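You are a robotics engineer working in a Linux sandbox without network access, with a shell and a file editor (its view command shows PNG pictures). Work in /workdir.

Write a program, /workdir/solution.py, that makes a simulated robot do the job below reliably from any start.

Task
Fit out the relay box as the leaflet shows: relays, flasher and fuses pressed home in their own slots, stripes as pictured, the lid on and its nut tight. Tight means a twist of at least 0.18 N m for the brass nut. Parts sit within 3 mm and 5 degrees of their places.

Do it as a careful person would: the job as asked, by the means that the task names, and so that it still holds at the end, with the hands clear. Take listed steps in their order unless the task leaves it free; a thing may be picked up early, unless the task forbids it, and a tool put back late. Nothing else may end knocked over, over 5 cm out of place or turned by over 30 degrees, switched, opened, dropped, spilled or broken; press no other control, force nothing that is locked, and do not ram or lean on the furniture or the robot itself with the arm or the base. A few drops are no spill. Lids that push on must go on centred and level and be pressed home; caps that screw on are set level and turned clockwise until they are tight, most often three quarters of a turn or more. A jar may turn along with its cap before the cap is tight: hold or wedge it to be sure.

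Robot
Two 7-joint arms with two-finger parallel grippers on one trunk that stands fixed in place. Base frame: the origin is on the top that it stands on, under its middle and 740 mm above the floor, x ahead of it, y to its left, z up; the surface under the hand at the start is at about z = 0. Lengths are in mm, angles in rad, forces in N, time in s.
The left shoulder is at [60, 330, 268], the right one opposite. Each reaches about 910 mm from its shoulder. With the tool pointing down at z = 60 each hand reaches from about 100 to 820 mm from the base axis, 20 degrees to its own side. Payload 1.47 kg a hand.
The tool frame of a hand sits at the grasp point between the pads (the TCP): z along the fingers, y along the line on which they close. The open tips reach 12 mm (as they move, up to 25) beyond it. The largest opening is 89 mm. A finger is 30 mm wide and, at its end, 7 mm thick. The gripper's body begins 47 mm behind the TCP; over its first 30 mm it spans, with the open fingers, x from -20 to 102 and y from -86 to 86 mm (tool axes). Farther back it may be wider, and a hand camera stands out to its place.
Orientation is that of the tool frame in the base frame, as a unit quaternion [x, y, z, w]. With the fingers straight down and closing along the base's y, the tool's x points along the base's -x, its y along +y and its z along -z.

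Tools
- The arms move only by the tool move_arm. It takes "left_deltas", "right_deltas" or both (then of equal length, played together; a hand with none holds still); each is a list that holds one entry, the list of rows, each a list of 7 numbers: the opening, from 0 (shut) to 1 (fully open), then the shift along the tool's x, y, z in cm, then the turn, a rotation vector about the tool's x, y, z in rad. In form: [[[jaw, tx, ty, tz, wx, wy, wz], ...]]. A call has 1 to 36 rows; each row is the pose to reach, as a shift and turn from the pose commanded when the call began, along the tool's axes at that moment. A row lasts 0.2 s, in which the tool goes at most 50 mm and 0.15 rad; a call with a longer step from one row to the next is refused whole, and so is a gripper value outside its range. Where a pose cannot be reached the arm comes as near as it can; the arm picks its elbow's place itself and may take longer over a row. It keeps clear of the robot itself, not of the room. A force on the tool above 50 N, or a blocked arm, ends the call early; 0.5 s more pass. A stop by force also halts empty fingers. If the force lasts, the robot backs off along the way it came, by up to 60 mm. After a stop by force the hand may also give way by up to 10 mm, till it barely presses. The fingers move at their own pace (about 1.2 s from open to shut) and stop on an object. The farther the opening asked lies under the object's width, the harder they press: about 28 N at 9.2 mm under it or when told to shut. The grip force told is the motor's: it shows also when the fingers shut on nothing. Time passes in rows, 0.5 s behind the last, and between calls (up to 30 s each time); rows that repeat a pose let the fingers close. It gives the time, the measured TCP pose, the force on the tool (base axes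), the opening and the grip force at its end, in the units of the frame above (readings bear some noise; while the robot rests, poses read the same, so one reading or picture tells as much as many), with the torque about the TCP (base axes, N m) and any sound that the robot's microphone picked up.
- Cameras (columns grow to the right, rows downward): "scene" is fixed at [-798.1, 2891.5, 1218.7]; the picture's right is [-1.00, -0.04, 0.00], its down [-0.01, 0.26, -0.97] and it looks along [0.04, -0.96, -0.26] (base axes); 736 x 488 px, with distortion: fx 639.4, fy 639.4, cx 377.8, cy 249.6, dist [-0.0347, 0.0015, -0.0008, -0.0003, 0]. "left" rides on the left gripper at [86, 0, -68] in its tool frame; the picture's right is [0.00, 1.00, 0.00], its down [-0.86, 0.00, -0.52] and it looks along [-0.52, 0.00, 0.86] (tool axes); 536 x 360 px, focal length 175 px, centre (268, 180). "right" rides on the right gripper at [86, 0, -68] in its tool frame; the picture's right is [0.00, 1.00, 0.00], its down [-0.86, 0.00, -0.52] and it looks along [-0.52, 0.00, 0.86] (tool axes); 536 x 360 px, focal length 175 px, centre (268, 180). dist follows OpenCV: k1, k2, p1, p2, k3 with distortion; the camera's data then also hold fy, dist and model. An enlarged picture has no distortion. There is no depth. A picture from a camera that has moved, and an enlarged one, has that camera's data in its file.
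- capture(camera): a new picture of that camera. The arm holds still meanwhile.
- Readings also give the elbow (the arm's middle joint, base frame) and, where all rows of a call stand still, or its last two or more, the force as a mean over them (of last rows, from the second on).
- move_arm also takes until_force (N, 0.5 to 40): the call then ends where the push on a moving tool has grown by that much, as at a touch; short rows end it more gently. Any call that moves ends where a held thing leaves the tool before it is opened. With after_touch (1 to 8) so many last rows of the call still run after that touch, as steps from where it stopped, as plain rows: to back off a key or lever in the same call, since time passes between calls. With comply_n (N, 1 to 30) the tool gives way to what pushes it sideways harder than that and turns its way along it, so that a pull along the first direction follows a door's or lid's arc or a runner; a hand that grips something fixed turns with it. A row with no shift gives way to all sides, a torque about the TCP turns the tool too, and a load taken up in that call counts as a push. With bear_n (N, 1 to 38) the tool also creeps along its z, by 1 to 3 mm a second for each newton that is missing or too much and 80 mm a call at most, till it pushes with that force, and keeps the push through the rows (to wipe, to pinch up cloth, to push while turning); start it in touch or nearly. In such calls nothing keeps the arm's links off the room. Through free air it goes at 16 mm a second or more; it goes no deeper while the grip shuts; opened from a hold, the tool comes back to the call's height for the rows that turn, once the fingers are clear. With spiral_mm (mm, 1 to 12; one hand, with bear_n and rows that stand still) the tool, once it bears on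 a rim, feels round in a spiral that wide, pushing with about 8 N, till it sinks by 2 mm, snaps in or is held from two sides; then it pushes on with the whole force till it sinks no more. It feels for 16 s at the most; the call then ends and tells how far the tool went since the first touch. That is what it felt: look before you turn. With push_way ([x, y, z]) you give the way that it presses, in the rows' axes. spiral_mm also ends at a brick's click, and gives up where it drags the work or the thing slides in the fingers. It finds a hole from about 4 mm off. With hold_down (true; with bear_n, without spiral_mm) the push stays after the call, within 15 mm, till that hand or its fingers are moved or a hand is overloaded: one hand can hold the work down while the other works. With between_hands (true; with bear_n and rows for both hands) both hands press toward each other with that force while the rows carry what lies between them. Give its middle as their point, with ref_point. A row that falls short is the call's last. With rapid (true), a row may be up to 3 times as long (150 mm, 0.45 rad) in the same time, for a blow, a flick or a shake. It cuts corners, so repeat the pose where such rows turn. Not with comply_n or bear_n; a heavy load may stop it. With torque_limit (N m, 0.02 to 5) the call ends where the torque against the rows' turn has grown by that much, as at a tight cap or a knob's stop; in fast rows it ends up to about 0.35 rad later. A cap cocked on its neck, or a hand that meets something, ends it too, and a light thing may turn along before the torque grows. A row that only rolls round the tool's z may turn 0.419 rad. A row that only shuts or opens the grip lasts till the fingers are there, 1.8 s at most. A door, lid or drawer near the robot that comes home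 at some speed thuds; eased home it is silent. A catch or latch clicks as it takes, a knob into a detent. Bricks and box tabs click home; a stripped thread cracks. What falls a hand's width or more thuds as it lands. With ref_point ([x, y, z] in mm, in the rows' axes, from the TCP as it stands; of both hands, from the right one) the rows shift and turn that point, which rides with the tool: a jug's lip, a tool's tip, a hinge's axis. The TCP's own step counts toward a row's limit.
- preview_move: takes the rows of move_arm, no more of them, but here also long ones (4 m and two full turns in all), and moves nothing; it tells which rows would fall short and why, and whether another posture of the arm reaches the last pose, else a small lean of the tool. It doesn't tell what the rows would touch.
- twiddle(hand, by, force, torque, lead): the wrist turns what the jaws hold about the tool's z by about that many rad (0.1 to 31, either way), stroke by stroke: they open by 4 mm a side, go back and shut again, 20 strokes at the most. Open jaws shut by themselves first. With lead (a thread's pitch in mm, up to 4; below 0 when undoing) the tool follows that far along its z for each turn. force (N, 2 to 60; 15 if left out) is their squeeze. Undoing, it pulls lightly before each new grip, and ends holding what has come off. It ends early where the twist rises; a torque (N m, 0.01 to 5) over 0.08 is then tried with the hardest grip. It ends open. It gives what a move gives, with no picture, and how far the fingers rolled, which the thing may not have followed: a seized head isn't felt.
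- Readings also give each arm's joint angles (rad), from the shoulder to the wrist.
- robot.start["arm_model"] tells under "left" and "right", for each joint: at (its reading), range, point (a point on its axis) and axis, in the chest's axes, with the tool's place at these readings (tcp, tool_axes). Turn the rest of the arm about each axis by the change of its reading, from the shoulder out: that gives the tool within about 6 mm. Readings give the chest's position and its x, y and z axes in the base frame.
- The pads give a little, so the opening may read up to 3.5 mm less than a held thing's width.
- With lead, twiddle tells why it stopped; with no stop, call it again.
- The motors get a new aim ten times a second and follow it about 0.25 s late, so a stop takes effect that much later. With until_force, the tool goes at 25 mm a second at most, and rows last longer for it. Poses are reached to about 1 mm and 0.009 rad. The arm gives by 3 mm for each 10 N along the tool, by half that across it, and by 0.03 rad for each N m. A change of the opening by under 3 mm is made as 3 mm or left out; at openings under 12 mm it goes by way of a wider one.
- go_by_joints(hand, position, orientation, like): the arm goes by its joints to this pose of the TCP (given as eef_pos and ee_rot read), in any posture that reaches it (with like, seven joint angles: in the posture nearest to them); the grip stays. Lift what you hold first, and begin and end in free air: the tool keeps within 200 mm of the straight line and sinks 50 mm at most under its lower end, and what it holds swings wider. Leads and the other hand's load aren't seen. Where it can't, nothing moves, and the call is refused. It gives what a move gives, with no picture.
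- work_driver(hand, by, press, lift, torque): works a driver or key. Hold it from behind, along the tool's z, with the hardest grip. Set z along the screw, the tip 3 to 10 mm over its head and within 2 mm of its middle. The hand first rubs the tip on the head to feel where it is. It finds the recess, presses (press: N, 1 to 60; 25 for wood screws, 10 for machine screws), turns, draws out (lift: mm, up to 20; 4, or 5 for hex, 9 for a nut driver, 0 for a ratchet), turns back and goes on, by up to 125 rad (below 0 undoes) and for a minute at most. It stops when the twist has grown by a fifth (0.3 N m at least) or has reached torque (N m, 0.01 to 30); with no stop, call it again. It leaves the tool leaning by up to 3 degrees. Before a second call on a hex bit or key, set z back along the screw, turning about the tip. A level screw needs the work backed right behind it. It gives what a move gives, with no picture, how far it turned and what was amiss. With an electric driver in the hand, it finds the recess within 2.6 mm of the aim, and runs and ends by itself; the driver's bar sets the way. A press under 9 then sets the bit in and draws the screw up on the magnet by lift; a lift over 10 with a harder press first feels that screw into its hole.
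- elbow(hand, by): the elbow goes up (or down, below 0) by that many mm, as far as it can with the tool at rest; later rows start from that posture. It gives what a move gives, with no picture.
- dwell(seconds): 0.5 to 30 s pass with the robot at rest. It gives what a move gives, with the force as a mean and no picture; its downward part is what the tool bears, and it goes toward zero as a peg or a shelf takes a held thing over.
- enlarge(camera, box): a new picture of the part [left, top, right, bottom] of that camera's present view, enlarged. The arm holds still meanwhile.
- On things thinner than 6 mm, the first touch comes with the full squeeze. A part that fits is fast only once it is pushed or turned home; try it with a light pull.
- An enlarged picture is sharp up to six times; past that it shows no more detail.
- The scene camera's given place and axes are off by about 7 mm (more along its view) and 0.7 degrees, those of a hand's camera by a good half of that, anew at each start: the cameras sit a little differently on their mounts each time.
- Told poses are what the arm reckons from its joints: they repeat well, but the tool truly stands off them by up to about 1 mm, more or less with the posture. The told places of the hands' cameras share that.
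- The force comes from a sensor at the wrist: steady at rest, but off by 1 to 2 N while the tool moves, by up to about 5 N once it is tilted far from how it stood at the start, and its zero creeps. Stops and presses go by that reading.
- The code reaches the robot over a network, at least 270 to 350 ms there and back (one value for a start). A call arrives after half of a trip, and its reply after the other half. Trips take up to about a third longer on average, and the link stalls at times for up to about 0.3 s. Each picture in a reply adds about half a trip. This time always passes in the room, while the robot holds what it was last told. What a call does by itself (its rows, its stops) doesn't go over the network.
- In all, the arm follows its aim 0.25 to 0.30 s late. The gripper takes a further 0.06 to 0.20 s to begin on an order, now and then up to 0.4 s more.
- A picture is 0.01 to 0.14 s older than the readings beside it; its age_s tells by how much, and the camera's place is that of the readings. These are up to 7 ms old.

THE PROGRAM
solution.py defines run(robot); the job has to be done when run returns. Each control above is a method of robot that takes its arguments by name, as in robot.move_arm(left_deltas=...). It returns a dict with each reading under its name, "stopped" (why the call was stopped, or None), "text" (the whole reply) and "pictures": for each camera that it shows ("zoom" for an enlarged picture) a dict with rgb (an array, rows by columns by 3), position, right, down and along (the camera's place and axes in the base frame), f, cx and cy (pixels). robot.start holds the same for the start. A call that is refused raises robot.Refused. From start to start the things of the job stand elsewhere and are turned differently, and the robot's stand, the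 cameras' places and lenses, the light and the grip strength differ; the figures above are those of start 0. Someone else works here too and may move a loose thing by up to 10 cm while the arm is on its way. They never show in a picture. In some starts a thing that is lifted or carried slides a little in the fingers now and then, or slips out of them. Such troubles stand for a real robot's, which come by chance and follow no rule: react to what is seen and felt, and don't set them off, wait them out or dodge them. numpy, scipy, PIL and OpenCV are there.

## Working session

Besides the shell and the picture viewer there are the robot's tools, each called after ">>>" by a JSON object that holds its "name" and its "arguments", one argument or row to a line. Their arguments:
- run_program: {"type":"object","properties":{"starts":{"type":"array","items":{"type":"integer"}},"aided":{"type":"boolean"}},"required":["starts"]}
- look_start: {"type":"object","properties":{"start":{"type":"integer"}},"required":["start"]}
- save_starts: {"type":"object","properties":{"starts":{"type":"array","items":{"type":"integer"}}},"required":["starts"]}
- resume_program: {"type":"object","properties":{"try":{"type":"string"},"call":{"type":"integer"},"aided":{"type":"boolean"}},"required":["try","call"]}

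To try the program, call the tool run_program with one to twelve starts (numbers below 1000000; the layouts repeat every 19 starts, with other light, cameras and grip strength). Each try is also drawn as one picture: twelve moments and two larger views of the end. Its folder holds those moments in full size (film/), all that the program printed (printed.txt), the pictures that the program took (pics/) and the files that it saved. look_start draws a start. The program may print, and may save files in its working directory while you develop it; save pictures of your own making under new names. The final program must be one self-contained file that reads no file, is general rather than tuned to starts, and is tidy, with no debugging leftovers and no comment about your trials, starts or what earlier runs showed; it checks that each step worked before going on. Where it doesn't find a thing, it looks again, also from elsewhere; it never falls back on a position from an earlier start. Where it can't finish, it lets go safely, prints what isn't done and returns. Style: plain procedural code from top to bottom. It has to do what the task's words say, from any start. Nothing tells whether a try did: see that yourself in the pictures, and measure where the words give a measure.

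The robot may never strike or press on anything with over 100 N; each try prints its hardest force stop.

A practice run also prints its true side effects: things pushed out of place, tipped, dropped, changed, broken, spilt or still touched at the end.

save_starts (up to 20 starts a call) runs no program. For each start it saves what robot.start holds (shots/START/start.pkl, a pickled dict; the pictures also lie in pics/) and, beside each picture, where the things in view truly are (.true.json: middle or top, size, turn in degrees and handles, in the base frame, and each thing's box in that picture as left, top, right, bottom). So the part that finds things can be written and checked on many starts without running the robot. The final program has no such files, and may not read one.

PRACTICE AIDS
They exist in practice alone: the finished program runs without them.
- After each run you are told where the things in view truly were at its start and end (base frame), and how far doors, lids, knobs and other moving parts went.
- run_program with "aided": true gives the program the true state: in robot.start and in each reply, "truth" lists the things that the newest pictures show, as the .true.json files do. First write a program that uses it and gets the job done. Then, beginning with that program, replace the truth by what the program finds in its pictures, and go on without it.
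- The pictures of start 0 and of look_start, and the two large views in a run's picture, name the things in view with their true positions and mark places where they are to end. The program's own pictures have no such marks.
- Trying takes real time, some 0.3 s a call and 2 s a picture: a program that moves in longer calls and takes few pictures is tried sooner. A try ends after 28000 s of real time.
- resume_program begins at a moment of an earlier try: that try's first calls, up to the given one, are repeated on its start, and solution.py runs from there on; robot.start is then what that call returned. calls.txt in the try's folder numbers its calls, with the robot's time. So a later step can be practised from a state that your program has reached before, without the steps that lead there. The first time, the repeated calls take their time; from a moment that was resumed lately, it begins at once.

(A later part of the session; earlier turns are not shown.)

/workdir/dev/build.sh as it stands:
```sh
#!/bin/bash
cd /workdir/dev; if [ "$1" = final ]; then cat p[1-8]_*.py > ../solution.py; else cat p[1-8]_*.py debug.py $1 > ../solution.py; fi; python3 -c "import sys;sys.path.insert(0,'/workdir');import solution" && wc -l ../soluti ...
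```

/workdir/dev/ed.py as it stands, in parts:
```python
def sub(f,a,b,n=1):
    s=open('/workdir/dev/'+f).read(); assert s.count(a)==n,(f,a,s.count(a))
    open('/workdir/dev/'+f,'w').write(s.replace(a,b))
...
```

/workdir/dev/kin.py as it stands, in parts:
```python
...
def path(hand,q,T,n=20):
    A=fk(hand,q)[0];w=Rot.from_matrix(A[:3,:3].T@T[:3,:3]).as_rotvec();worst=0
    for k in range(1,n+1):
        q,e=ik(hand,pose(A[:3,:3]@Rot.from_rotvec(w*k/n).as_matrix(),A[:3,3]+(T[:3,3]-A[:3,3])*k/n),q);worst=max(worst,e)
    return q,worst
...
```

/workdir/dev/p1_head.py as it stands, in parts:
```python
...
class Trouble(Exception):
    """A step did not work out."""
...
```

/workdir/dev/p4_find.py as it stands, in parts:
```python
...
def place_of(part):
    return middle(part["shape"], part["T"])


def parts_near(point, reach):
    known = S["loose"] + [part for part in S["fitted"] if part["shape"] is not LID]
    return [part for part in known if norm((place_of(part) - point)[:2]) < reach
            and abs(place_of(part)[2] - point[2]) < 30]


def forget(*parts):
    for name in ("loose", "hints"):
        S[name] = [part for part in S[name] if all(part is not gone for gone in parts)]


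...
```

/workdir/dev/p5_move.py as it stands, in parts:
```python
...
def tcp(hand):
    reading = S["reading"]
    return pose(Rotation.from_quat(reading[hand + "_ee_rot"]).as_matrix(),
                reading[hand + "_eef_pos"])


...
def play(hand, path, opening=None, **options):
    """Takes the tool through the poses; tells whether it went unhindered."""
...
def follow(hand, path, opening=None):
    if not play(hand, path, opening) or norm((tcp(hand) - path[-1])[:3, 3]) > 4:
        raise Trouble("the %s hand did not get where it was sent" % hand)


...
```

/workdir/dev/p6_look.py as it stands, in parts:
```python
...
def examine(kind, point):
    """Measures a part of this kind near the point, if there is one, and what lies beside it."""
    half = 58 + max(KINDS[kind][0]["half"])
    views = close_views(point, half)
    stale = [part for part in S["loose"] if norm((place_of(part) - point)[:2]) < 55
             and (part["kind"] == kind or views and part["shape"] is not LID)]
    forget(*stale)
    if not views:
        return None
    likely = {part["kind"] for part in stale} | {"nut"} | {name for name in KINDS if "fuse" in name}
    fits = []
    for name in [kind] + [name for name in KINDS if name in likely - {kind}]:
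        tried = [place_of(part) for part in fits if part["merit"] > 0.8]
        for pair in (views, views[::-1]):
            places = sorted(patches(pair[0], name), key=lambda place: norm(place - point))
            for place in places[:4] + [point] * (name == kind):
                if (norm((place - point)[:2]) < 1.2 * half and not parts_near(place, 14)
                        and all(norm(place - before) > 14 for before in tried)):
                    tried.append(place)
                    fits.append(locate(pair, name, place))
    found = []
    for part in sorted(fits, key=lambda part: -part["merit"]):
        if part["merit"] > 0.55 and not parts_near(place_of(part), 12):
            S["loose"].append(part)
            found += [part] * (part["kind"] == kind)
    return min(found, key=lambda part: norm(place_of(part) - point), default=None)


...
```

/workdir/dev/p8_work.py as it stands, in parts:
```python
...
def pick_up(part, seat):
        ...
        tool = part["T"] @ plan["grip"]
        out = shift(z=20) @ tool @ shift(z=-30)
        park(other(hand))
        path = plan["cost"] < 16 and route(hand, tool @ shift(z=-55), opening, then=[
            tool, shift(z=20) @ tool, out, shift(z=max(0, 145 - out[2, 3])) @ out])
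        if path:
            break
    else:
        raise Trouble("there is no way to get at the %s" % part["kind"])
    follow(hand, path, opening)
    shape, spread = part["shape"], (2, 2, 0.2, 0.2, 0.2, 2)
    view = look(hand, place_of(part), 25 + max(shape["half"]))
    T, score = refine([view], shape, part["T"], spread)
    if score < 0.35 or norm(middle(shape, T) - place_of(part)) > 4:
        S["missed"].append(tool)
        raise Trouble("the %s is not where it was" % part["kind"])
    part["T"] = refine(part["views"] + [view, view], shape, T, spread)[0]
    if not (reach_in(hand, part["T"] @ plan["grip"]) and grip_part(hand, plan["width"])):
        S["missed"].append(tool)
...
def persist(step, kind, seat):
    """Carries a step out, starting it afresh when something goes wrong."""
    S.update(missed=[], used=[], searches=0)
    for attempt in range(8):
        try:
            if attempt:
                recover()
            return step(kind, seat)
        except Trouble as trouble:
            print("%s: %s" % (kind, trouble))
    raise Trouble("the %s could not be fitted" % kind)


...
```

View /workdir/v/a.png

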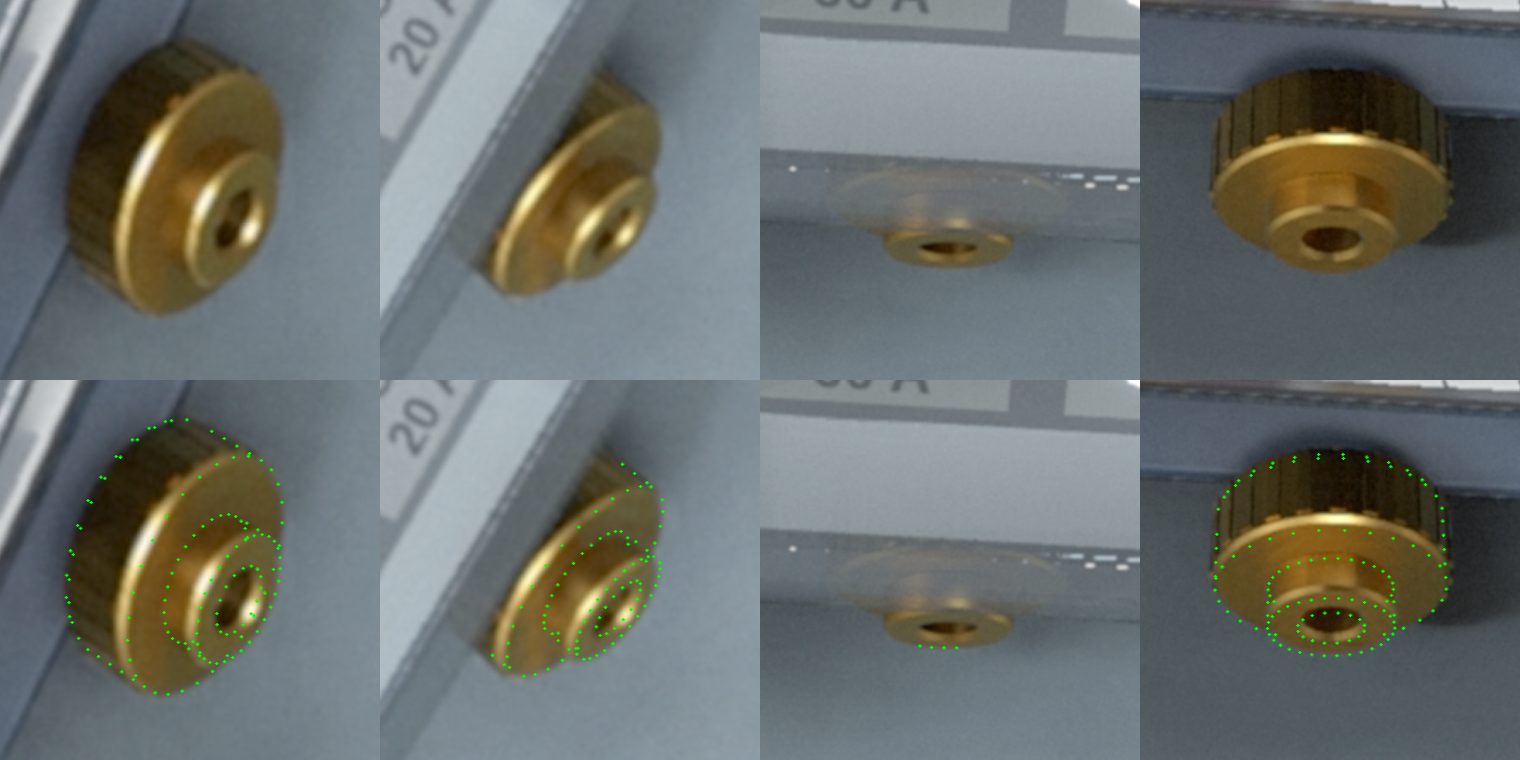

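```bash
cd /workdir && grep -h 'locate' runs/01[5-9]_*/notes.txt | sed -e 's/  */ /g' | python3 -c "
import sys,re,collections
H=collections.defaultdict(list)
for l in sys.stdin:
    m=re.search(r'locate (.*?) \[.* m([\d.]+)',l)
    if m: H[m[1].split()[-1]].append(float(m[2]))
import numpy as np
for k,v in H.items(): print(k,len(v),np.histogram(v,np.arange(0.2,1.01,.05))[0])
print(np.arange(0.2,1.01,.05).round(2))
"; grep 'locate' runs/01[5-9]_*/notes.txt | sed -e 's/  */ /g' | grep -E 'm0\.(4[3-9]|5|6[0-2])' | cut -c6-130
```

```text
relay 235 [36 18 27 20 15 13 10  1  4  2  0  3  0 12 17 26]
fuse 990 [101 114 104 129  87  46  47  23   9   4   6  18  50  66  63  42]
nut 1428 [463 375 187  75  26  15   2   4   5   6   5  13   1   0   0   0]
flasher 69 [11  9  9  5  3  2  0  0  0  2  0  0  8  8  7  0]
lid 274 [34 53 43 47 17  9  1  2  2  2  5  2  1  0  0  0]
[0.2  0.25 0.3  0.35 0.4  0.45 0.5  0.55 0.6  0.65 0.7  0.75 0.8  0.85
 0.9  0.95 1.  ]
015_start21/notes.txt:[143 #60] locate black relay [383. 374. 43.] z[-0. 0. 1.] m0.49 1.5s
015_start21/notes.txt:[143 #60] locate black relay [373. 402. 16.] z[-0.01 1. -0.05] m0.49 1.5s
015_start21/notes.txt:[220 #109] locate red fuse [343. 149. 50.] z[ 0.98 -0.03 -0.2 ] m0.46 1.1s
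015_start21/notes.txt:[913 #393] locate nut [217. 146. 21.] z[-0.06 0.79 0.61] m0.48 1.4s
015_start21/notes.txt:[1657 #757] locate yellow fuse [180. -16. 23.] z[-0.01 -0.95 0.31] m0.56 1.1s
015_start22/notes.txt:[144 #60] locate black relay [382. 375. 43.] z[ 0. -0. 1.] m0.50 1.2s
015_start22/notes.txt:[213 #107] locate black relay [370. 206. 40.] z[-0.36 0.05 0.93] m0.53 1.5s
015_start22/notes.txt:[213 #107] locate flasher [359. 134. 61.] z[ 0.02 1. -0.06] m0.47 1.8s
015_start22/notes.txt:[213 #107] locate red fuse [342. 151. 52.] z[ 0.96 -0.03 -0.26] m0.48 1.3s
015_start22/notes.txt:[998 #466] locate orange fuse [370. 261. 41.] z[0. 0. 1.] m0.46 1.4s
015_start25/notes.txt:[224 #109] locate black relay [323. 67. 23.] z[0. 0.97 0.24] m0.48 1.3s
015_start25/notes.txt:[224 #109] locate black relay [312. 52. 36.] z[0. 1. 0.] m0.46 1.2s
015_start25/notes.txt:[224 #109] locate red fuse [295. 54. 55.] z[0. 0. 1.] m0.48 1.2s
015_start25/notes.txt:[525 #267] locate orange fuse [319. 165. 41.] z[-0.01 1. -0.05] m0.50 0.9s
015_start26/notes.txt:[146 #60] locate black relay [348. 404. 17.] z[-1. -0.04 0.08] m0.44 1.5s
015_start26/notes.txt:[146 #60] locate black relay [359. 375. 24.] z[-0.07 -0. -1. ] m0.44 1.5s
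015_start26/notes.txt:[230 #106] locate black relay [360. 155. 35.] z[-0. -0. 1.] m0.45 1.4s
015_start26/notes.txt:[230 #106] locate black relay [369. 208. 35.] z[-0.44 -0.05 0.9 ] m0.52 1.6s
015_start26/notes.txt:[479 #250] locate blue fuse [328. 488. 24.] z[ 0.96 0.08 -0.28] m0.57 1.0s
015_start26/notes.txt:[1387 #584] locate nut [356. 324. 66.] z[-0.79 -0. 0.61] m0.47 1.0s
015_start26/notes.txt:[1387 #584] locate nut [356. 318. 66.] z[-0.79 0.01 0.61] m0.46 1.1s
015_start27/notes.txt:[144 #60] locate black relay [382. 375. 43.] z[ 0. -0. 1.] m0.46 1.5s
015_start27/notes.txt:[227 #113] locate black relay [366. 208. 38.] z[-0.24 -0.06 0.97] m0.61 1.2s
015_start27/notes.txt:[227 #113] locate black relay [361. 156. 43.] z[0.02 1. 0.03] m0.47 1.3s
015_start27/notes.txt:[227 #113] locate red fuse [346. 158. 80.] z[ 0.14 -0.25 -0.96] m0.45 1.3s
015_start27/notes.txt:[311 #160] locate orange fuse [362. 309. 35.] z[ 0.01 -0. 1. ] m0.43 0.9s
015_start27/notes.txt:[2392 #1069] locate yellow fuse [ 182. -129. 14.] z[-0.04 0.93 -0.37] m0.46 1.0s
015_start28/notes.txt:[141 #60] locate black relay [330. 325. 41.] z[ 0.18 -0.04 0.98] m0.46 1.6s
015_start28/notes.txt:[141 #60] locate red fuse [310. 282. 35.] z[-0.2 -0.2 -0.96] m0.44 1.3s
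015_start28/notes.txt:[212 #107] locate black relay [305. 126. 13.] z[-0.01 1. -0.02] m0.45 1.4s
015_start29/notes.txt:[219 #106] locate black relay [313. 207. 31.] z[-0.24 0.06 0.97] m0.61 1.5s
015_start29/notes.txt:[219 #106] locate black relay [312. 157. 43.] z[0. 1. 0.02] m0.51 1.6s
015_start29/notes.txt:[219 #106] locate red fuse [293. 155. 54.] z[ 0.98 -0.05 -0.21] m0.51 1.3s
015_start30/notes.txt:[202 #104] locate red fuse [295. 50. 55.] z[-0.26 -0.2 -0.95] m0.43 1.4s
015_start30/notes.txt:[355 #199] locate green fuse [375. 198. 16.] z[-0.67 0.7 0.25] m0.55 0.8s
015_start30/notes.txt:[355 #199] locate nut [310. 163. 54.] z[0.42 0.01 0.91] m0.46 1.7s
015_start31/notes.txt:[133 #60] locate black relay [364. 325. 36.] z[-0.18 0.04 0.98] m0.57 1.5s
015_start31/notes.txt:[209 #109] locate red fuse [343. 102. 55.] z[ 0.97 -0.01 -0.26] m0.46 1.2s
015_start31/notes.txt:[998 #485] locate yellow fuse [378. 268. 37.] z[ 0.61 -0.02 -0.79] m0.55 0.8s
015_start31/notes.txt:[1194 #548] locate orange fuse [371. 336. 71.] z[-1. 0. 0.03] m0.46 0.6s
015_start34/notes.txt:[144 #60] locate black relay [371. 354. 16.] z[0.01 0.98 0.22] m0.46 1.5s
015_start34/notes.txt:[221 #107] locate black relay [369. 156. 36.] z[-0.44 0.03 0.9 ] m0.52 1.4s
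015_start34/notes.txt:[221 #107] locate red fuse [342. 103. 49.] z[ 0.97 -0.09 -0.23] m0.53 1.1s
015_start34/notes.txt:[221 #107] locate nut [362. 212. 54.] z[0.03 0. 1. ] m0.45 1.4s
015_start34/notes.txt:[1403 #609] locate nut [349. 214. 58.] z[-0.99 0. 0.16] m0.43 0.9s
015_start34/notes.txt:[2522 #1488] locate nut [296. -53. 64.] z[-0.96 0.02 -0.26] m0.46 1.1s
015_start36/notes.txt:[140 #60] locate black relay [332. 375. 43.] z[ 0. -0. 1.] m0.52 1.7s
015_start36/notes.txt:[217 #105] locate red fuse [295. 153. 62.] z[ 0.98 -0.05 -0.2 ] m0.46 1.4s
016_start34/notes.txt:[216 #109] locate orange fuse [365. 257. 44.] z[ 0.02 -0.08 1. ] m0.43 0.9s
017_start19/notes.txt:[136 #61] locate black relay [382. 275. 43.] z[0. 0. 1.] m0.48 1.2s
017_start19/notes.txt:[136 #61] locate black relay [371. 304. 19.] z[0.01 0.98 0.22] m0.52 1.2s
017_start19/notes.txt:[136 #61] locate black relay [382. 275. 43.] z[-0. -0. 1.] m0.45 1.2s
017_start19/notes.txt:[212 #110] locate red fuse [346. 58. 74.] z[0.05 0.01 1. ] m0.44 1.0s
017_start19/notes.txt:[360 #211] locate nut [361. 163. 54.] z[0.1 0. 0.99] m0.47 1.5s
017_start19/notes.txt:[457 #274] locate orange fuse [368. 218. 49.] z[0.01 1. 0.06] m0.43 0.8s
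017_start22/notes.txt:[130 #60] locate black relay [382. 375. 43.] z[ 0. -0. 1.] m0.46 1.2s
017_start22/notes.txt:[203 #109] locate black relay [371. 207. 40.] z[ 0.97 -0.01 0.26] m0.44 1.4s
017_start22/notes.txt:[346 #206] locate nut [362. 263. 55.] z[ 0.03 -0.03 1. ] m0.46 1.4s
017_start22/notes.txt:[528 #324] locate orange fuse [478. 309. 2.] z[-0.99 -0.09 0.05] m0.50 1.0s
017_start22/notes.txt:[773 #481] locate orange fuse [479. 314. 4.] z[-0.9 -0.02 0.43] m0.45 0.8s
017_start24/notes.txt:[133 #61] locate black relay [324. 351. 18.] z[-0.06 0.99 -0.12] m0.54 1.3s
017_start24/notes.txt:[1061 #625] locate red fuse [200. 61. 16.] z[-0.94 0.34 -0. ] m0.58 1.0s
017_start24/notes.txt:[1517 #846] locate lid [332. 52. 63.] z[0. 0. 1.] m0.55 0.6s
017_start24/notes.txt:[1570 #865] locate lid [332. -2. 63.] z[-0. -0. 1.] m0.45 0.6s
017_start24/notes.txt:[1570 #865] locate lid [331. 50. 58.] z[-0.35 -0.01 0.94] m0.46 0.3s
017_start24/notes.txt:[1663 #897] locate lid [314. 73. 62.] z[ 0.25 -0.04 0.97] m0.45 0.6s
017_start24/notes.txt:[1796 #946] locate red fuse [269. -71. 73.] z[-1. -0.06 -0. ] m0.52 0.9s
017_start24/notes.txt:[1848 #964] locate red fuse [347. -70. 74.] z[-0.17 0.06 0.98] m0.44 0.9s
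017_start24/notes.txt:[2017 #1024] locate lid [ 440. -217. 57.] z[ 0. -0. 1.] m0.45 0.5s
017_start24/notes.txt:[2182 #1084] locate red fuse [346. -70. 74.] z[-0.11 0.05 0.99] m0.47 0.9s
017_start24/notes.txt:[2346 #1141] locate lid [300. 134. 60.] z[-0.03 0.09 1. ] m0.48 0.5s
017_start24/notes.txt:[2346 #1141] locate red fuse [299. 98. 56.] z[0.98 0.02 0.18] m0.43 1.0s
017_start24/notes.txt:[2395 #1156] locate lid [ 441. -203. 88.] z[-0.25 -0.01 0.97] m0.45 0.4s
017_start24/notes.txt:[2500 #1195] locate red fuse [267. -71. 71.] z[-1. 0.02 0.04] m0.48 1.0s
017_start24/notes.txt:[2691 #1261] locate lid [300. 134. 61.] z[-0.01 0.06 1. ] m0.43 0.5s
017_start24/notes.txt:[2831 #1310] locate nut [254. -42. 71.] z[-1. 0. 0.] m0.46 1.5s
017_start24/notes.txt:[2932 #1344] locate lid [297. 0. 63.] z[ 0.1 -0.04 0.99] m0.46 0.6s
017_start24/notes.txt:[2948 #1349] locate lid [332. 51. 63.] z[0. 0. 1.] m0.54 0.6s
017_start24/notes.txt:[3039 #1382] locate lid [296. 133. 69.] z[-0.14 0.19 0.97] m0.43 0.4s
017_start24/notes.txt:[3272 #1468] locate lid [331. 1. 63.] z[-0. 0. 1.] m0.44 0.3s
017_start24/notes.txt:[3310 #1481] locate red fuse [346. -70. 74.] z[-0.12 0.07 0.99] m0.43 0.9s
017_start24/notes.txt:[3320 #1486] locate lid [332. 52. 63.] z[-0. 0. 1.] m0.57 0.6s
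017_start24/notes.txt:[3383 #1513] locate lid [315. 73. 60.] z[ 0.35 -0.09 0.93] m0.45 0.6s
017_start24/notes.txt:[3578 #1589] locate red fuse [346. -70. 75.] z[ 0.14 -0.08 -0.99] m0.45 0.8s
017_start24/notes.txt:[3632 #1609] locate lid [332. 7. 63.] z[0.36 0.21 0.91] m0.45 0.5s
017_start24/notes.txt:[3644 #1614] locate lid [332. 2. 63.] z[-0. -0. 1.] m0.43 0.3s
017_start25/notes.txt:[218 #112] locate red fuse [297. 54. 56.] z[0.17 0.01 0.99] m0.43 1.1s
017_start25/notes.txt:[372 #210] locate nut [312. 163. 54.] z[ 0.06 -0.03 1. ] m0.47 1.2s
017_start25/notes.txt:[1648 #1027] locate blue fuse [267. 431. 0.] z[ 0.01 -0. 1. ] m0.53 0.9s
017_start25/notes.txt:[1648 #1027] locate blue fuse [225. 417. 6.] z[ 0.05 0.03 -1. ] m0.51 1.0s
017_start25/notes.txt:[1648 #1027] locate blue fuse [216. 425. 23.] z[0.27 0.15 0.95] m0.48 1.0s
017_start25/notes.txt:[1749 #1077] locate blue fuse [225. 476. 0.] z[ 0.22 -0.02 0.98] m0.49 1.0s
017_start25/notes.txt:[1749 #1077] locate blue fuse [222. 426. 4.] z[-0.17 -0.18 -0.97] m0.48 1.0s
017_start25/notes.txt:[1749 #1077] locate blue fuse [271. 410. 9.] z[0.22 0.08 0.97] m0.52 0.9s
017_start25/notes.txt:[1749 #1077] locate blue fuse [234. 474. 1.] z[-0.24 -0.28 -0.93] m0.45 1.0s
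017_start25/notes.txt:[1805 #1100] locate red fuse [304. 50. 46.] z[ 0. -0. 1.] m0.54 1.1s
017_start25/notes.txt:[1959 #1167] locate blue fuse [265. 422. 5.] z[ 0.22 -0.19 0.96] m0.43 0.8s
017_start25/notes.txt:[1959 #1167] locate blue fuse [268. 473. 26.] z[0.14 0. 0.99] m0.52 1.0s
017_start25/notes.txt:[1959 #1167] locate blue fuse [269. 373. 41.] z[-0.02 0.24 0.97] m0.43 1.0s
017_start25/notes.txt:[1959 #1167] locate blue fuse [216. 425. 24.] z[0.3 0.02 0.95] m0.52 1.1s
017_start25/notes.txt:[1959 #1167] locate blue fuse [264. 380. 29.] z[-0.01 0.23 0.97] m0.44 1.0s
017_start25/notes.txt:[1959 #1167] locate blue fuse [255. 473. 30.] z[ 0.04 -0.32 0.95] m0.43 1.1s
017_start25/notes.txt:[1982 #1172] locate blue fuse [271. 470. 2.] z[ 0.16 -0.08 0.98] m0.60 1.0s
017_start25/notes.txt:[1982 #1172] locate blue fuse [270. 420. 9.] z[0.19 0.07 0.98] m0.50 1.0s
017_start25/notes.txt:[1982 #1172] locate blue fuse [253. 477. 24.] z[ 0.04 -0.11 -0.99] m0.44 1.1s
017_start25/notes.txt:[2060 #1212] locate blue fuse [271. 469. 15.] z[0.12 0.09 0.99] m0.54 1.0s
017_start25/notes.txt:[2060 #1212] locate blue fuse [232. 476. 22.] z[ 0.14 -0.05 0.99] m0.43 1.0s
017_start25/notes.txt:[2060 #1212] locate blue fuse [229. 433. 41.] z[-0.07 -0.28 -0.96] m0.43 1.0s
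017_start25/notes.txt:[2292 #1325] locate blue fuse [260. 479. 22.] z[ 0.03 -0.05 1. ] m0.55 1.1s
017_start25/notes.txt:[2292 #1325] locate blue fuse [232. 476. 22.] z[ 0.12 -0.04 0.99] m0.46 1.1s
017_start28/notes.txt:[132 #61] locate black relay [333. 324. 43.] z[ 0. -0. 1.] m0.43 1.2s
017_start28/notes.txt:[207 #110] locate black relay [309. 128. 15.] z[ 0.01 -0.02 1. ] m0.54 1.1s
017_start28/notes.txt:[207 #110] locate black relay [314. 100. 36.] z[0. 1. 0.] m0.53 1.2s
017_start28/notes.txt:[360 #209] locate nut [312. 212. 53.] z[ 0.09 -0.04 1. ] m0.43 1.4s
017_start28/notes.txt:[1440 #863] locate blue fuse [266. 474. 8.] z[0.06 0.01 1. ] m0.53 1.0s
017_start28/notes.txt:[1440 #863] locate blue fuse [269. 523. 27.] z[ 0.13 -0.05 0.99] m0.48 1.1s
017_start28/notes.txt:[1440 #863] locate blue fuse [277. 431. 28.] z[0.21 0.11 0.97] m0.49 1.1s
017_start28/notes.txt:[1479 #873] locate blue fuse [268. 465. 7.] z[-0.05 -0. 1. ] m0.62 1.2s
017_start28/notes.txt:[1479 #873] locate blue fuse [217. 467. 24.] z[0.18 0.06 0.98] m0.49 1.4s
017_start28/notes.txt:[1502 #878] locate red fuse [299. 103. 76.] z[0.01 0.02 1. ] m0.43 1.0s
017_start28/notes.txt:[1603 #926] locate blue fuse [258. 525. 3.] z[0.15 0.26 0.95] m0.47 1.0s
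017_start28/notes.txt:[1614 #931] locate blue fuse [271. 519. 17.] z[ 0.08 -0. 1. ] m0.50 1.0s
017_start28/notes.txt:[1708 #970] locate nut [255. -42. 69.] z[-0.97 -0. 0.24] m0.44 0.8s
017_start28/notes.txt:[1736 #980] locate blue fuse [259. 529. 23.] z[-0.02 -0.07 1. ] m0.52 1.0s
017_start28/notes.txt:[1736 #980] locate blue fuse [259. 529. 23.] z[-0.01 -0.06 1. ] m0.50 1.0s
017_start28/notes.txt:[1817 #1010] locate blue fuse [259. 528. 14.] z[0.02 0.08 1. ] m0.51 1.0s
017_start28/notes.txt:[1817 #1010] locate blue fuse [219. 499. -2.] z[-0.15 -0.04 -0.99] m0.44 1.0s
017_start28/notes.txt:[1817 #1010] locate blue fuse [259. 528. 14.] z[0.02 0.08 1. ] m0.51 1.0s
017_start28/notes.txt:[1966 #1082] locate blue fuse [258. 528. 19.] z[ 0.99 0.1 -0.12] m0.45 1.0s
017_start28/notes.txt:[1966 #1082] locate blue fuse [227. 518. 3.] z[0.12 0.13 0.98] m0.55 1.0s
017_start28/notes.txt:[1980 #1087] locate blue fuse [218. 488. 4.] z[-0.22 -0.03 -0.97] m0.45 1.1s
017_start28/notes.txt:[1980 #1087] locate blue fuse [268. 465. 6.] z[-0.04 0.11 0.99] m0.57 1.2s
017_start28/notes.txt:[1980 #1087] locate blue fuse [249. 527. 22.] z[ 0.01 -0.09 -1. ] m0.50 1.0s
017_start28/notes.txt:[1999 #1092] locate blue fuse [267. 470. 6.] z[-0.02 0.01 1. ] m0.61 1.0s
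017_start28/notes.txt:[1999 #1092] locate blue fuse [220. 475. 1.] z[-0.22 -0.05 -0.97] m0.44 1.1s
017_start28/notes.txt:[1999 #1092] locate blue fuse [270. 530. 4.] z[-0.2 0.1 -0.97] m0.56 1.3s
017_start28/notes.txt:[1999 #1092] locate blue fuse [283. 420. 1.] z[-0. 0.2 0.98] m0.50 1.1s
017_start28/notes.txt:[1999 #1092] locate blue fuse [216. 471. 24.] z[0.26 0.06 0.96] m0.52 1.3s
017_start28/notes.txt:[2146 #1149] locate blue fuse [256. 525. 0.] z[0.21 0.25 0.94] m0.46 1.2s
017_start28/notes.txt:[2155 #1154] locate blue fuse [271. 519. 17.] z[0.11 0.02 0.99] m0.52 1.0s
017_start28/notes.txt:[2155 #1154] locate blue fuse [250. 501. 2.] z[-0.06 0.9 0.43] m0.46 1.0s
017_start28/notes.txt:[2242 #1188] locate nut [257. 10. 71.] z[-0.97 0. 0.24] m0.47 1.2s
017_start28/notes.txt:[2274 #1203] locate blue fuse [257. 526. 11.] z[-0.01 -0.04 1. ] m0.50 1.2s
017_start28/notes.txt:[2302 #1213] locate blue fuse [232. 526. 23.] z[0.1 0.04 0.99] m0.46 1.0s
017_start28/notes.txt:[2302 #1213] locate blue fuse [260. 529. 23.] z[0.02 0.03 1. ] m0.54 1.1s
017_start28/notes.txt:[2302 #1213] locate blue fuse [256. 529. 23.] z[-0.01 0.03 1. ] m0.53 1.0s
017_start28/notes.txt:[2325 #1218] locate nut [256. 76. 80.] z[ 0.98 0.01 -0.2 ] m0.48 1.2s
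017_start28/notes.txt:[2473 #1289] locate blue fuse [267. 474. 11.] z[0. 0. 1.] m0.56 0.9s
017_start28/notes.txt:[2473 #1289] locate blue fuse [239. 488. -5.] z[-0.03 -0.01 1. ] m0.46 1.1s
017_start28/notes.txt:[2473 #1289] locate blue fuse [263. 430. 31.] z[0.03 0.26 0.97] m0.43 1.1s
017_start28/notes.txt:[2496 #1294] locate blue fuse [228. 528. 3.] z[0.01 0.07 1. ] m0.53 0.9s
017_start28/notes.txt:[2496 #1294] locate blue fuse [270. 467. 10.] z[0.19 0.07 0.98] m0.53 1.0s
017_start28/notes.txt:[2496 #1294] locate blue fuse [216. 467. 22.] z[0.18 0.08 0.98] m0.44 1.3s
017_start28/notes.txt:[2580 #1335] locate blue fuse [271. 519. 15.] z[0.11 0.05 0.99] m0.52 1.0s
017_start28/notes.txt:[2705 #1384] locate blue fuse [260. 524. -3.] z[-0.09 -0.31 -0.95] m0.45 0.9s
017_start28/notes.txt:[2705 #1384] locate blue fuse [228. 522. 3.] z[0.01 0.17 0.99] m0.54 0.9s
017_start28/notes.txt:[2705 #1384] locate blue fuse [219. 477. 5.] z[-0.22 -0.16 -0.96] m0.49 1.0s
017_start28/notes.txt:[2705 #1384] locate blue fuse [267. 463. 6.] z[0. 0.01 1. ] m0.51 1.0s
017_start28/notes.txt:[2705 #1384] locate blue fuse [228. 522. 3.] z[0.01 0.17 0.98] m0.54 1.1s
017_start28/notes.txt:[2741 #1394] locate red fuse [305. 98. 63.] z[-0.08 0.03 -1. ] m0.43 1.1s
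017_start28/notes.txt:[2789 #1414] locate blue fuse [255. 533. 44.] z[0.07 0.23 0.97] m0.46 1.0s
017_start28/notes.txt:[2789 #1414] locate blue fuse [230. 511. 3.] z[-0.14 0.36 0.92] m0.54 1.1s
017_start28/notes.txt:[2922 #1477] locate blue fuse [225. 517. -2.] z[0.14 0.21 0.97] m0.46 0.9s
017_start28/notes.txt:[2922 #1477] locate blue fuse [255. 534. 41.] z[0.03 0.06 1. ] m0.56 1.1s
017_start28/notes.txt:[2934 #1482] locate blue fuse [268. 470. 7.] z[-0.05 0.02 1. ] m0.60 0.9s
017_start28/notes.txt:[2934 #1482] locate blue fuse [222. 473. -0.] z[ 0.03 0. -1. ] m0.43 1.0s
017_start28/notes.txt:[2934 #1482] locate blue fuse [270. 531. 5.] z[-0.2 0.11 -0.97] m0.56 1.1s
017_start28/notes.txt:[2934 #1482] locate blue fuse [283. 421. 1.] z[-0. 0.18 0.98] m0.47 1.0s
017_start28/notes.txt:[2934 #1482] locate blue fuse [216. 470. 24.] z[0.28 0.03 0.96] m0.50 1.2s
017_start28/notes.txt:[2952 #1487] locate blue fuse [226. 528. 5.] z[ 0.19 -0.01 0.98] m0.57 1.0s
017_start28/notes.txt:[2952 #1487] locate blue fuse [235. 481. 31.] z[0.25 0.04 0.97] m0.44 0.9s
017_start28/notes.txt:[2952 #1487] locate blue fuse [268. 465. 7.] z[-0.02 0.06 1. ] m0.49 0.9s
017_start28/notes.txt:[3021 #1524] locate blue fuse [258. 525. 3.] z[0.17 0.27 0.95] m0.44 1.0s
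017_start28/notes.txt:[3031 #1529] locate blue fuse [271. 519. 17.] z[0.11 0.01 0.99] m0.55 1.0s
017_start28/notes.txt:[3173 #1588] locate blue fuse [258. 526. 11.] z[-0.01 -0.04 1. ] m0.51 0.8s
017_start28/notes.txt:[3275 #1636] locate nut [297. 261. 61.] z[-1. 0.04 0.05] m0.44 0.8s
017_start28/notes.txt:[3374 #1676] locate blue fuse [270. 519. 4.] z[ 0.21 -0.13 0.97] m0.58 0.9s
017_start28/notes.txt:[3374 #1676] locate blue fuse [266. 473. 8.] z[0.05 0.01 1. ] m0.51 0.9s
017_start28/notes.txt:[3374 #1676] locate blue fuse [224. 458. 10.] z[-0.25 -0.01 -0.97] m0.45 0.9s
017_start28/notes.txt:[3374 #1676] locate blue fuse [253. 472. 10.] z[-0.61 0.02 0.79] m0.44 1.0s
017_start28/notes.txt:[3374 #1676] locate blue fuse [216. 473. 24.] z[0.22 0.09 0.97] m0.50 0.9s
017_start28/notes.txt:[3392 #1681] locate blue fuse [267. 475. 11.] z[0. 0. 1.] m0.56 0.9s
017_start28/notes.txt:[3392 #1681] locate blue fuse [223. 467. 11.] z[-0.25 -0.03 -0.97] m0.50 0.9s
017_start28/notes.txt:[3483 #1723] locate blue fuse [260. 527. 18.] z[ 0.07 -0.17 0.98] m0.43 0.8s
017_start28/notes.txt:[3573 #1762] locate blue fuse [227. 529. 3.] z[ 0.18 -0.01 0.98] m0.57 1.0s
017_start28/notes.txt:[3573 #1762] locate blue fuse [270. 517. 27.] z[ 0.17 -0.09 0.98] m0.51 1.0s
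017_start28/notes.txt:[3573 #1762] locate blue fuse [230. 475. 12.] z[-0.99 -0.1 0.13] m0.43 0.9s
017_start28/notes.txt:[3573 #1762] locate blue fuse [268. 466. 7.] z[-0.02 -0.12 -0.99] m0.44 0.9s
017_start28/notes.txt:[3573 #1762] locate blue fuse [250. 458. -2.] z[-0.91 -0.1 0.41] m0.54 1.0s
017_start28/notes.txt:[3681 #1807] locate blue fuse [258. 534. 44.] z[-0.01 0.11 0.99] m0.43 0.9s
017_start28/notes.txt:[3681 #1807] locate blue fuse [224. 520. 24.] z[0. 0. 1.] m0.46 1.0s
017_start28/notes.txt:[3825 #1874] locate blue fuse [246. 420. 41.] z[0.07 0.27 0.96] m0.49 0.9s
017_start28/notes.txt:[3825 #1874] locate blue fuse [281. 424. 5.] z[0.2 0.1 0.97] m0.55 0.9s
017_start28/notes.txt:[3825 #1874] locate blue fuse [264. 430. 31.] z[0.03 0.26 0.96] m0.44 0.9s
017_start28/notes.txt:[3846 #1879] locate blue fuse [235. 481. 31.] z[0.24 0.05 0.97] m0.44 1.0s
017_start28/notes.txt:[3846 #1879] locate blue fuse [268. 465. 7.] z[-0.04 0.12 0.99] m0.59 0.9s
017_start28/notes.txt:[3846 #1879] locate blue fuse [258. 527. 29.] z[-0.09 -0.18 -0.98] m0.45 0.9s
017_start28/notes.txt:[3846 #1879] locate blue fuse [217. 468. 24.] z[0.17 0.11 0.98] m0.45 1.2s
017_start28/notes.txt:[3960 #1931] locate blue fuse [260. 529. 23.] z[ 0.02 -0.08 1. ] m0.54 1.0s
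017_start28/notes.txt:[3960 #1931] locate blue fuse [256. 529. 23.] z[-0.02 -0.08 1. ] m0.54 1.0s
017_start28/notes.txt:[4060 #1975] locate nut [262. -44. 94.] z[-0.96 -0.04 0.29] m0.50 1.0s
017_start28/notes.txt:[4285 #2077] locate blue fuse [267. 468. 9.] z[-0.01 0. 1. ] m0.56 0.9s
017_start28/notes.txt:[4285 #2077] locate blue fuse [224. 460. 10.] z[-0.25 -0.01 -0.97] m0.48 0.9s
017_start28/notes.txt:[4285 #2077] locate blue fuse [253. 473. 12.] z[-0.6 0. 0.8] m0.47 1.0s
017_start28/notes.txt:[4285 #2077] locate blue fuse [215. 476. 24.] z[0.23 0.04 0.97] m0.56 0.9s
017_start28/notes.txt:[4304 #2082] locate blue fuse [246. 420. 41.] z[0.08 0.27 0.96] m0.50 0.9s
017_start28/notes.txt:[4453 #2149] locate blue fuse [269. 521. 5.] z[ 0.32 -0.01 0.95] m0.59 0.9s
017_start28/notes.txt:[4453 #2149] locate blue fuse [236. 481. 31.] z[0.22 0.06 0.97] m0.43 0.9s
017_start28/notes.txt:[4453 #2149] locate blue fuse [269. 462. 11.] z[0. 0. 1.] m0.45 0.9s
017_start28/notes.txt:[4453 #2149] locate blue fuse [243. 528. 4.] z[ 0.01 -0.04 1. ] m0.52 0.9s
017_start28/notes.txt:[4453 #2149] locate blue fuse [217. 465. 25.] z[0.23 0.08 0.97] m0.43 1.0s
017_start28/notes.txt:[4473 #2154] locate blue fuse [257. 535. 44.] z[-0. -0.01 1. ] m0.46 0.8s
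017_start28/notes.txt:[4473 #2154] locate blue fuse [224. 522. 6.] z[0.2 0.2 0.96] m0.44 0.8s
017_start28/notes.txt:[4473 #2154] locate blue fuse [257. 535. 43.] z[-0.01 -0. 1. ] m0.46 0.9s
017_start28/notes.txt:[4574 #2203] locate blue fuse [260. 533. 42.] z[0.15 0.22 0.96] m0.51 0.8s
017_start28/notes.txt:[4574 #2203] locate blue fuse [231. 511. 6.] z[-0.04 0.39 0.92] m0.54 0.9s
017_start28/notes.txt:[4574 #2203] locate blue fuse [203. 487. 1.] z[-0.84 -0.09 0.54] m0.46 1.0s
017_start28/notes.txt:[4600 #2213] locate blue fuse [275. 520. 2.] z[-0.24 0.9 -0.37] m0.44 0.9s
017_start28/notes.txt:[4600 #2213] locate blue fuse [235. 523. 4.] z[0.05 0.06 1. ] m0.59 0.9s
017_start28/notes.txt:[4600 #2213] locate blue fuse [269. 458. -2.] z[-0.01 -0.06 -1. ] m0.43 1.0s
017_start28/notes.txt:[4600 #2213] locate blue fuse [236. 524. 5.] z[0.1 0.04 0.99] m0.53 0.9s
017_start29/notes.txt:[142 #61] locate black relay [315. 375. 36.] z[-0.21 0.04 0.98] m0.60 1.3s
017_start29/notes.txt:[142 #61] locate orange fuse [309. 335. 37.] z[-0.23 -0.12 -0.97] m0.45 1.1s
017_start29/notes.txt:[215 #109] locate black relay [312. 151. 36.] z[0.04 1. 0. ] m0.43 1.1s
017_start29/notes.txt:[360 #207] locate nut [311. 264. 54.] z[ 0.09 -0.04 1. ] m0.45 1.3s
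017_start29/notes.txt:[986 #580] locate nut [159. -48. 24.] z[-0.01 1. -0. ] m0.52 1.7s
019_start20/notes.txt:[286 #148] locate flasher [ 310. -107. 55.] z[0.01 1. 0.06] m0.45 1.4s
019_start20/notes.txt:[286 #148] locate nut [ 377. -119. 84.] z[0.02 0.02 1. ] m0.46 1.4s
019_start20/notes.txt:[358 #191] locate nut [296. -0. 71.] z[ 1. 0.02 -0.06] m0.45 1.1s
019_start20/notes.txt:[923 #514] locate nut [270. -73. 26.] z[ 0.82 0.07 -0.57] m0.56 1.3s
019_start20/notes.txt:[923 #514] locate nut [270. -74. 26.] z[ 0.83 0.04 -0.56] m0.57 1.1s
019_start20/notes.txt:[949 #525] locate nut [270. -73. 26.] z[ 0.82 0.03 -0.57] m0.57 1.3s
019_start20/notes.txt:[949 #525] locate nut [270. -74. 26.] z[ 0.83 0.03 -0.56] m0.57 1.1s
```

```bash
cd /workdir && cat dev/ed.py && python3 - <<'E'
exec(open('dev/ed.py').read())
sub('p5_move.py','''    if not play(hand, path, opening) or norm((tcp(hand) - path[-1])[:3, 3]) > 4:
        raise Trouble("the %s hand did not get where it was sent" % hand)
''','''    for rest in (path, path[-1:]):
        if not play(hand, rest, opening):
            break
        if norm((tcp(hand) - path[-1])[:3, 3]) < 4:
            return
    raise Trouble("the %s hand did not get where it was sent" % hand)
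''')
sub('p6_look.py','''        if part["merit"] > 0.55 and not parts_near(place_of(part), 12):
''','''        least = 0.5 if part["kind"] == kind == "nut" else 0.55
        if part["merit"] > least and not parts_near(place_of(part), 12):
''')
sub('p8_work.py','''    else:
        raise Trouble("there is no way to get at the %s" % part["kind"])
''','''    else:
        if part["merit"] < 0.7:
            forget(part)
        raise Trouble("there is no way to get at the %s" % part["kind"])
''')
sub('p8_work.py','for attempt in range(8):','for attempt in range(10):')
E
dev/build.sh
```

```text
def sub(f,a,b,n=1):
    s=open('/workdir/dev/'+f).read(); assert s.count(a)==n,(f,a,s.count(a))
    open('/workdir/dev/'+f,'w').write(s.replace(a,b))
def between(f,a,b,new):
    s=open('/workdir/dev/'+f).read(); i=s.index(a); j=s.index(b,i) if b else len(s)
    open('/workdir/dev/'+f,'w').write(s[:i]+new+s[j:])
1843 ../solution.py
```

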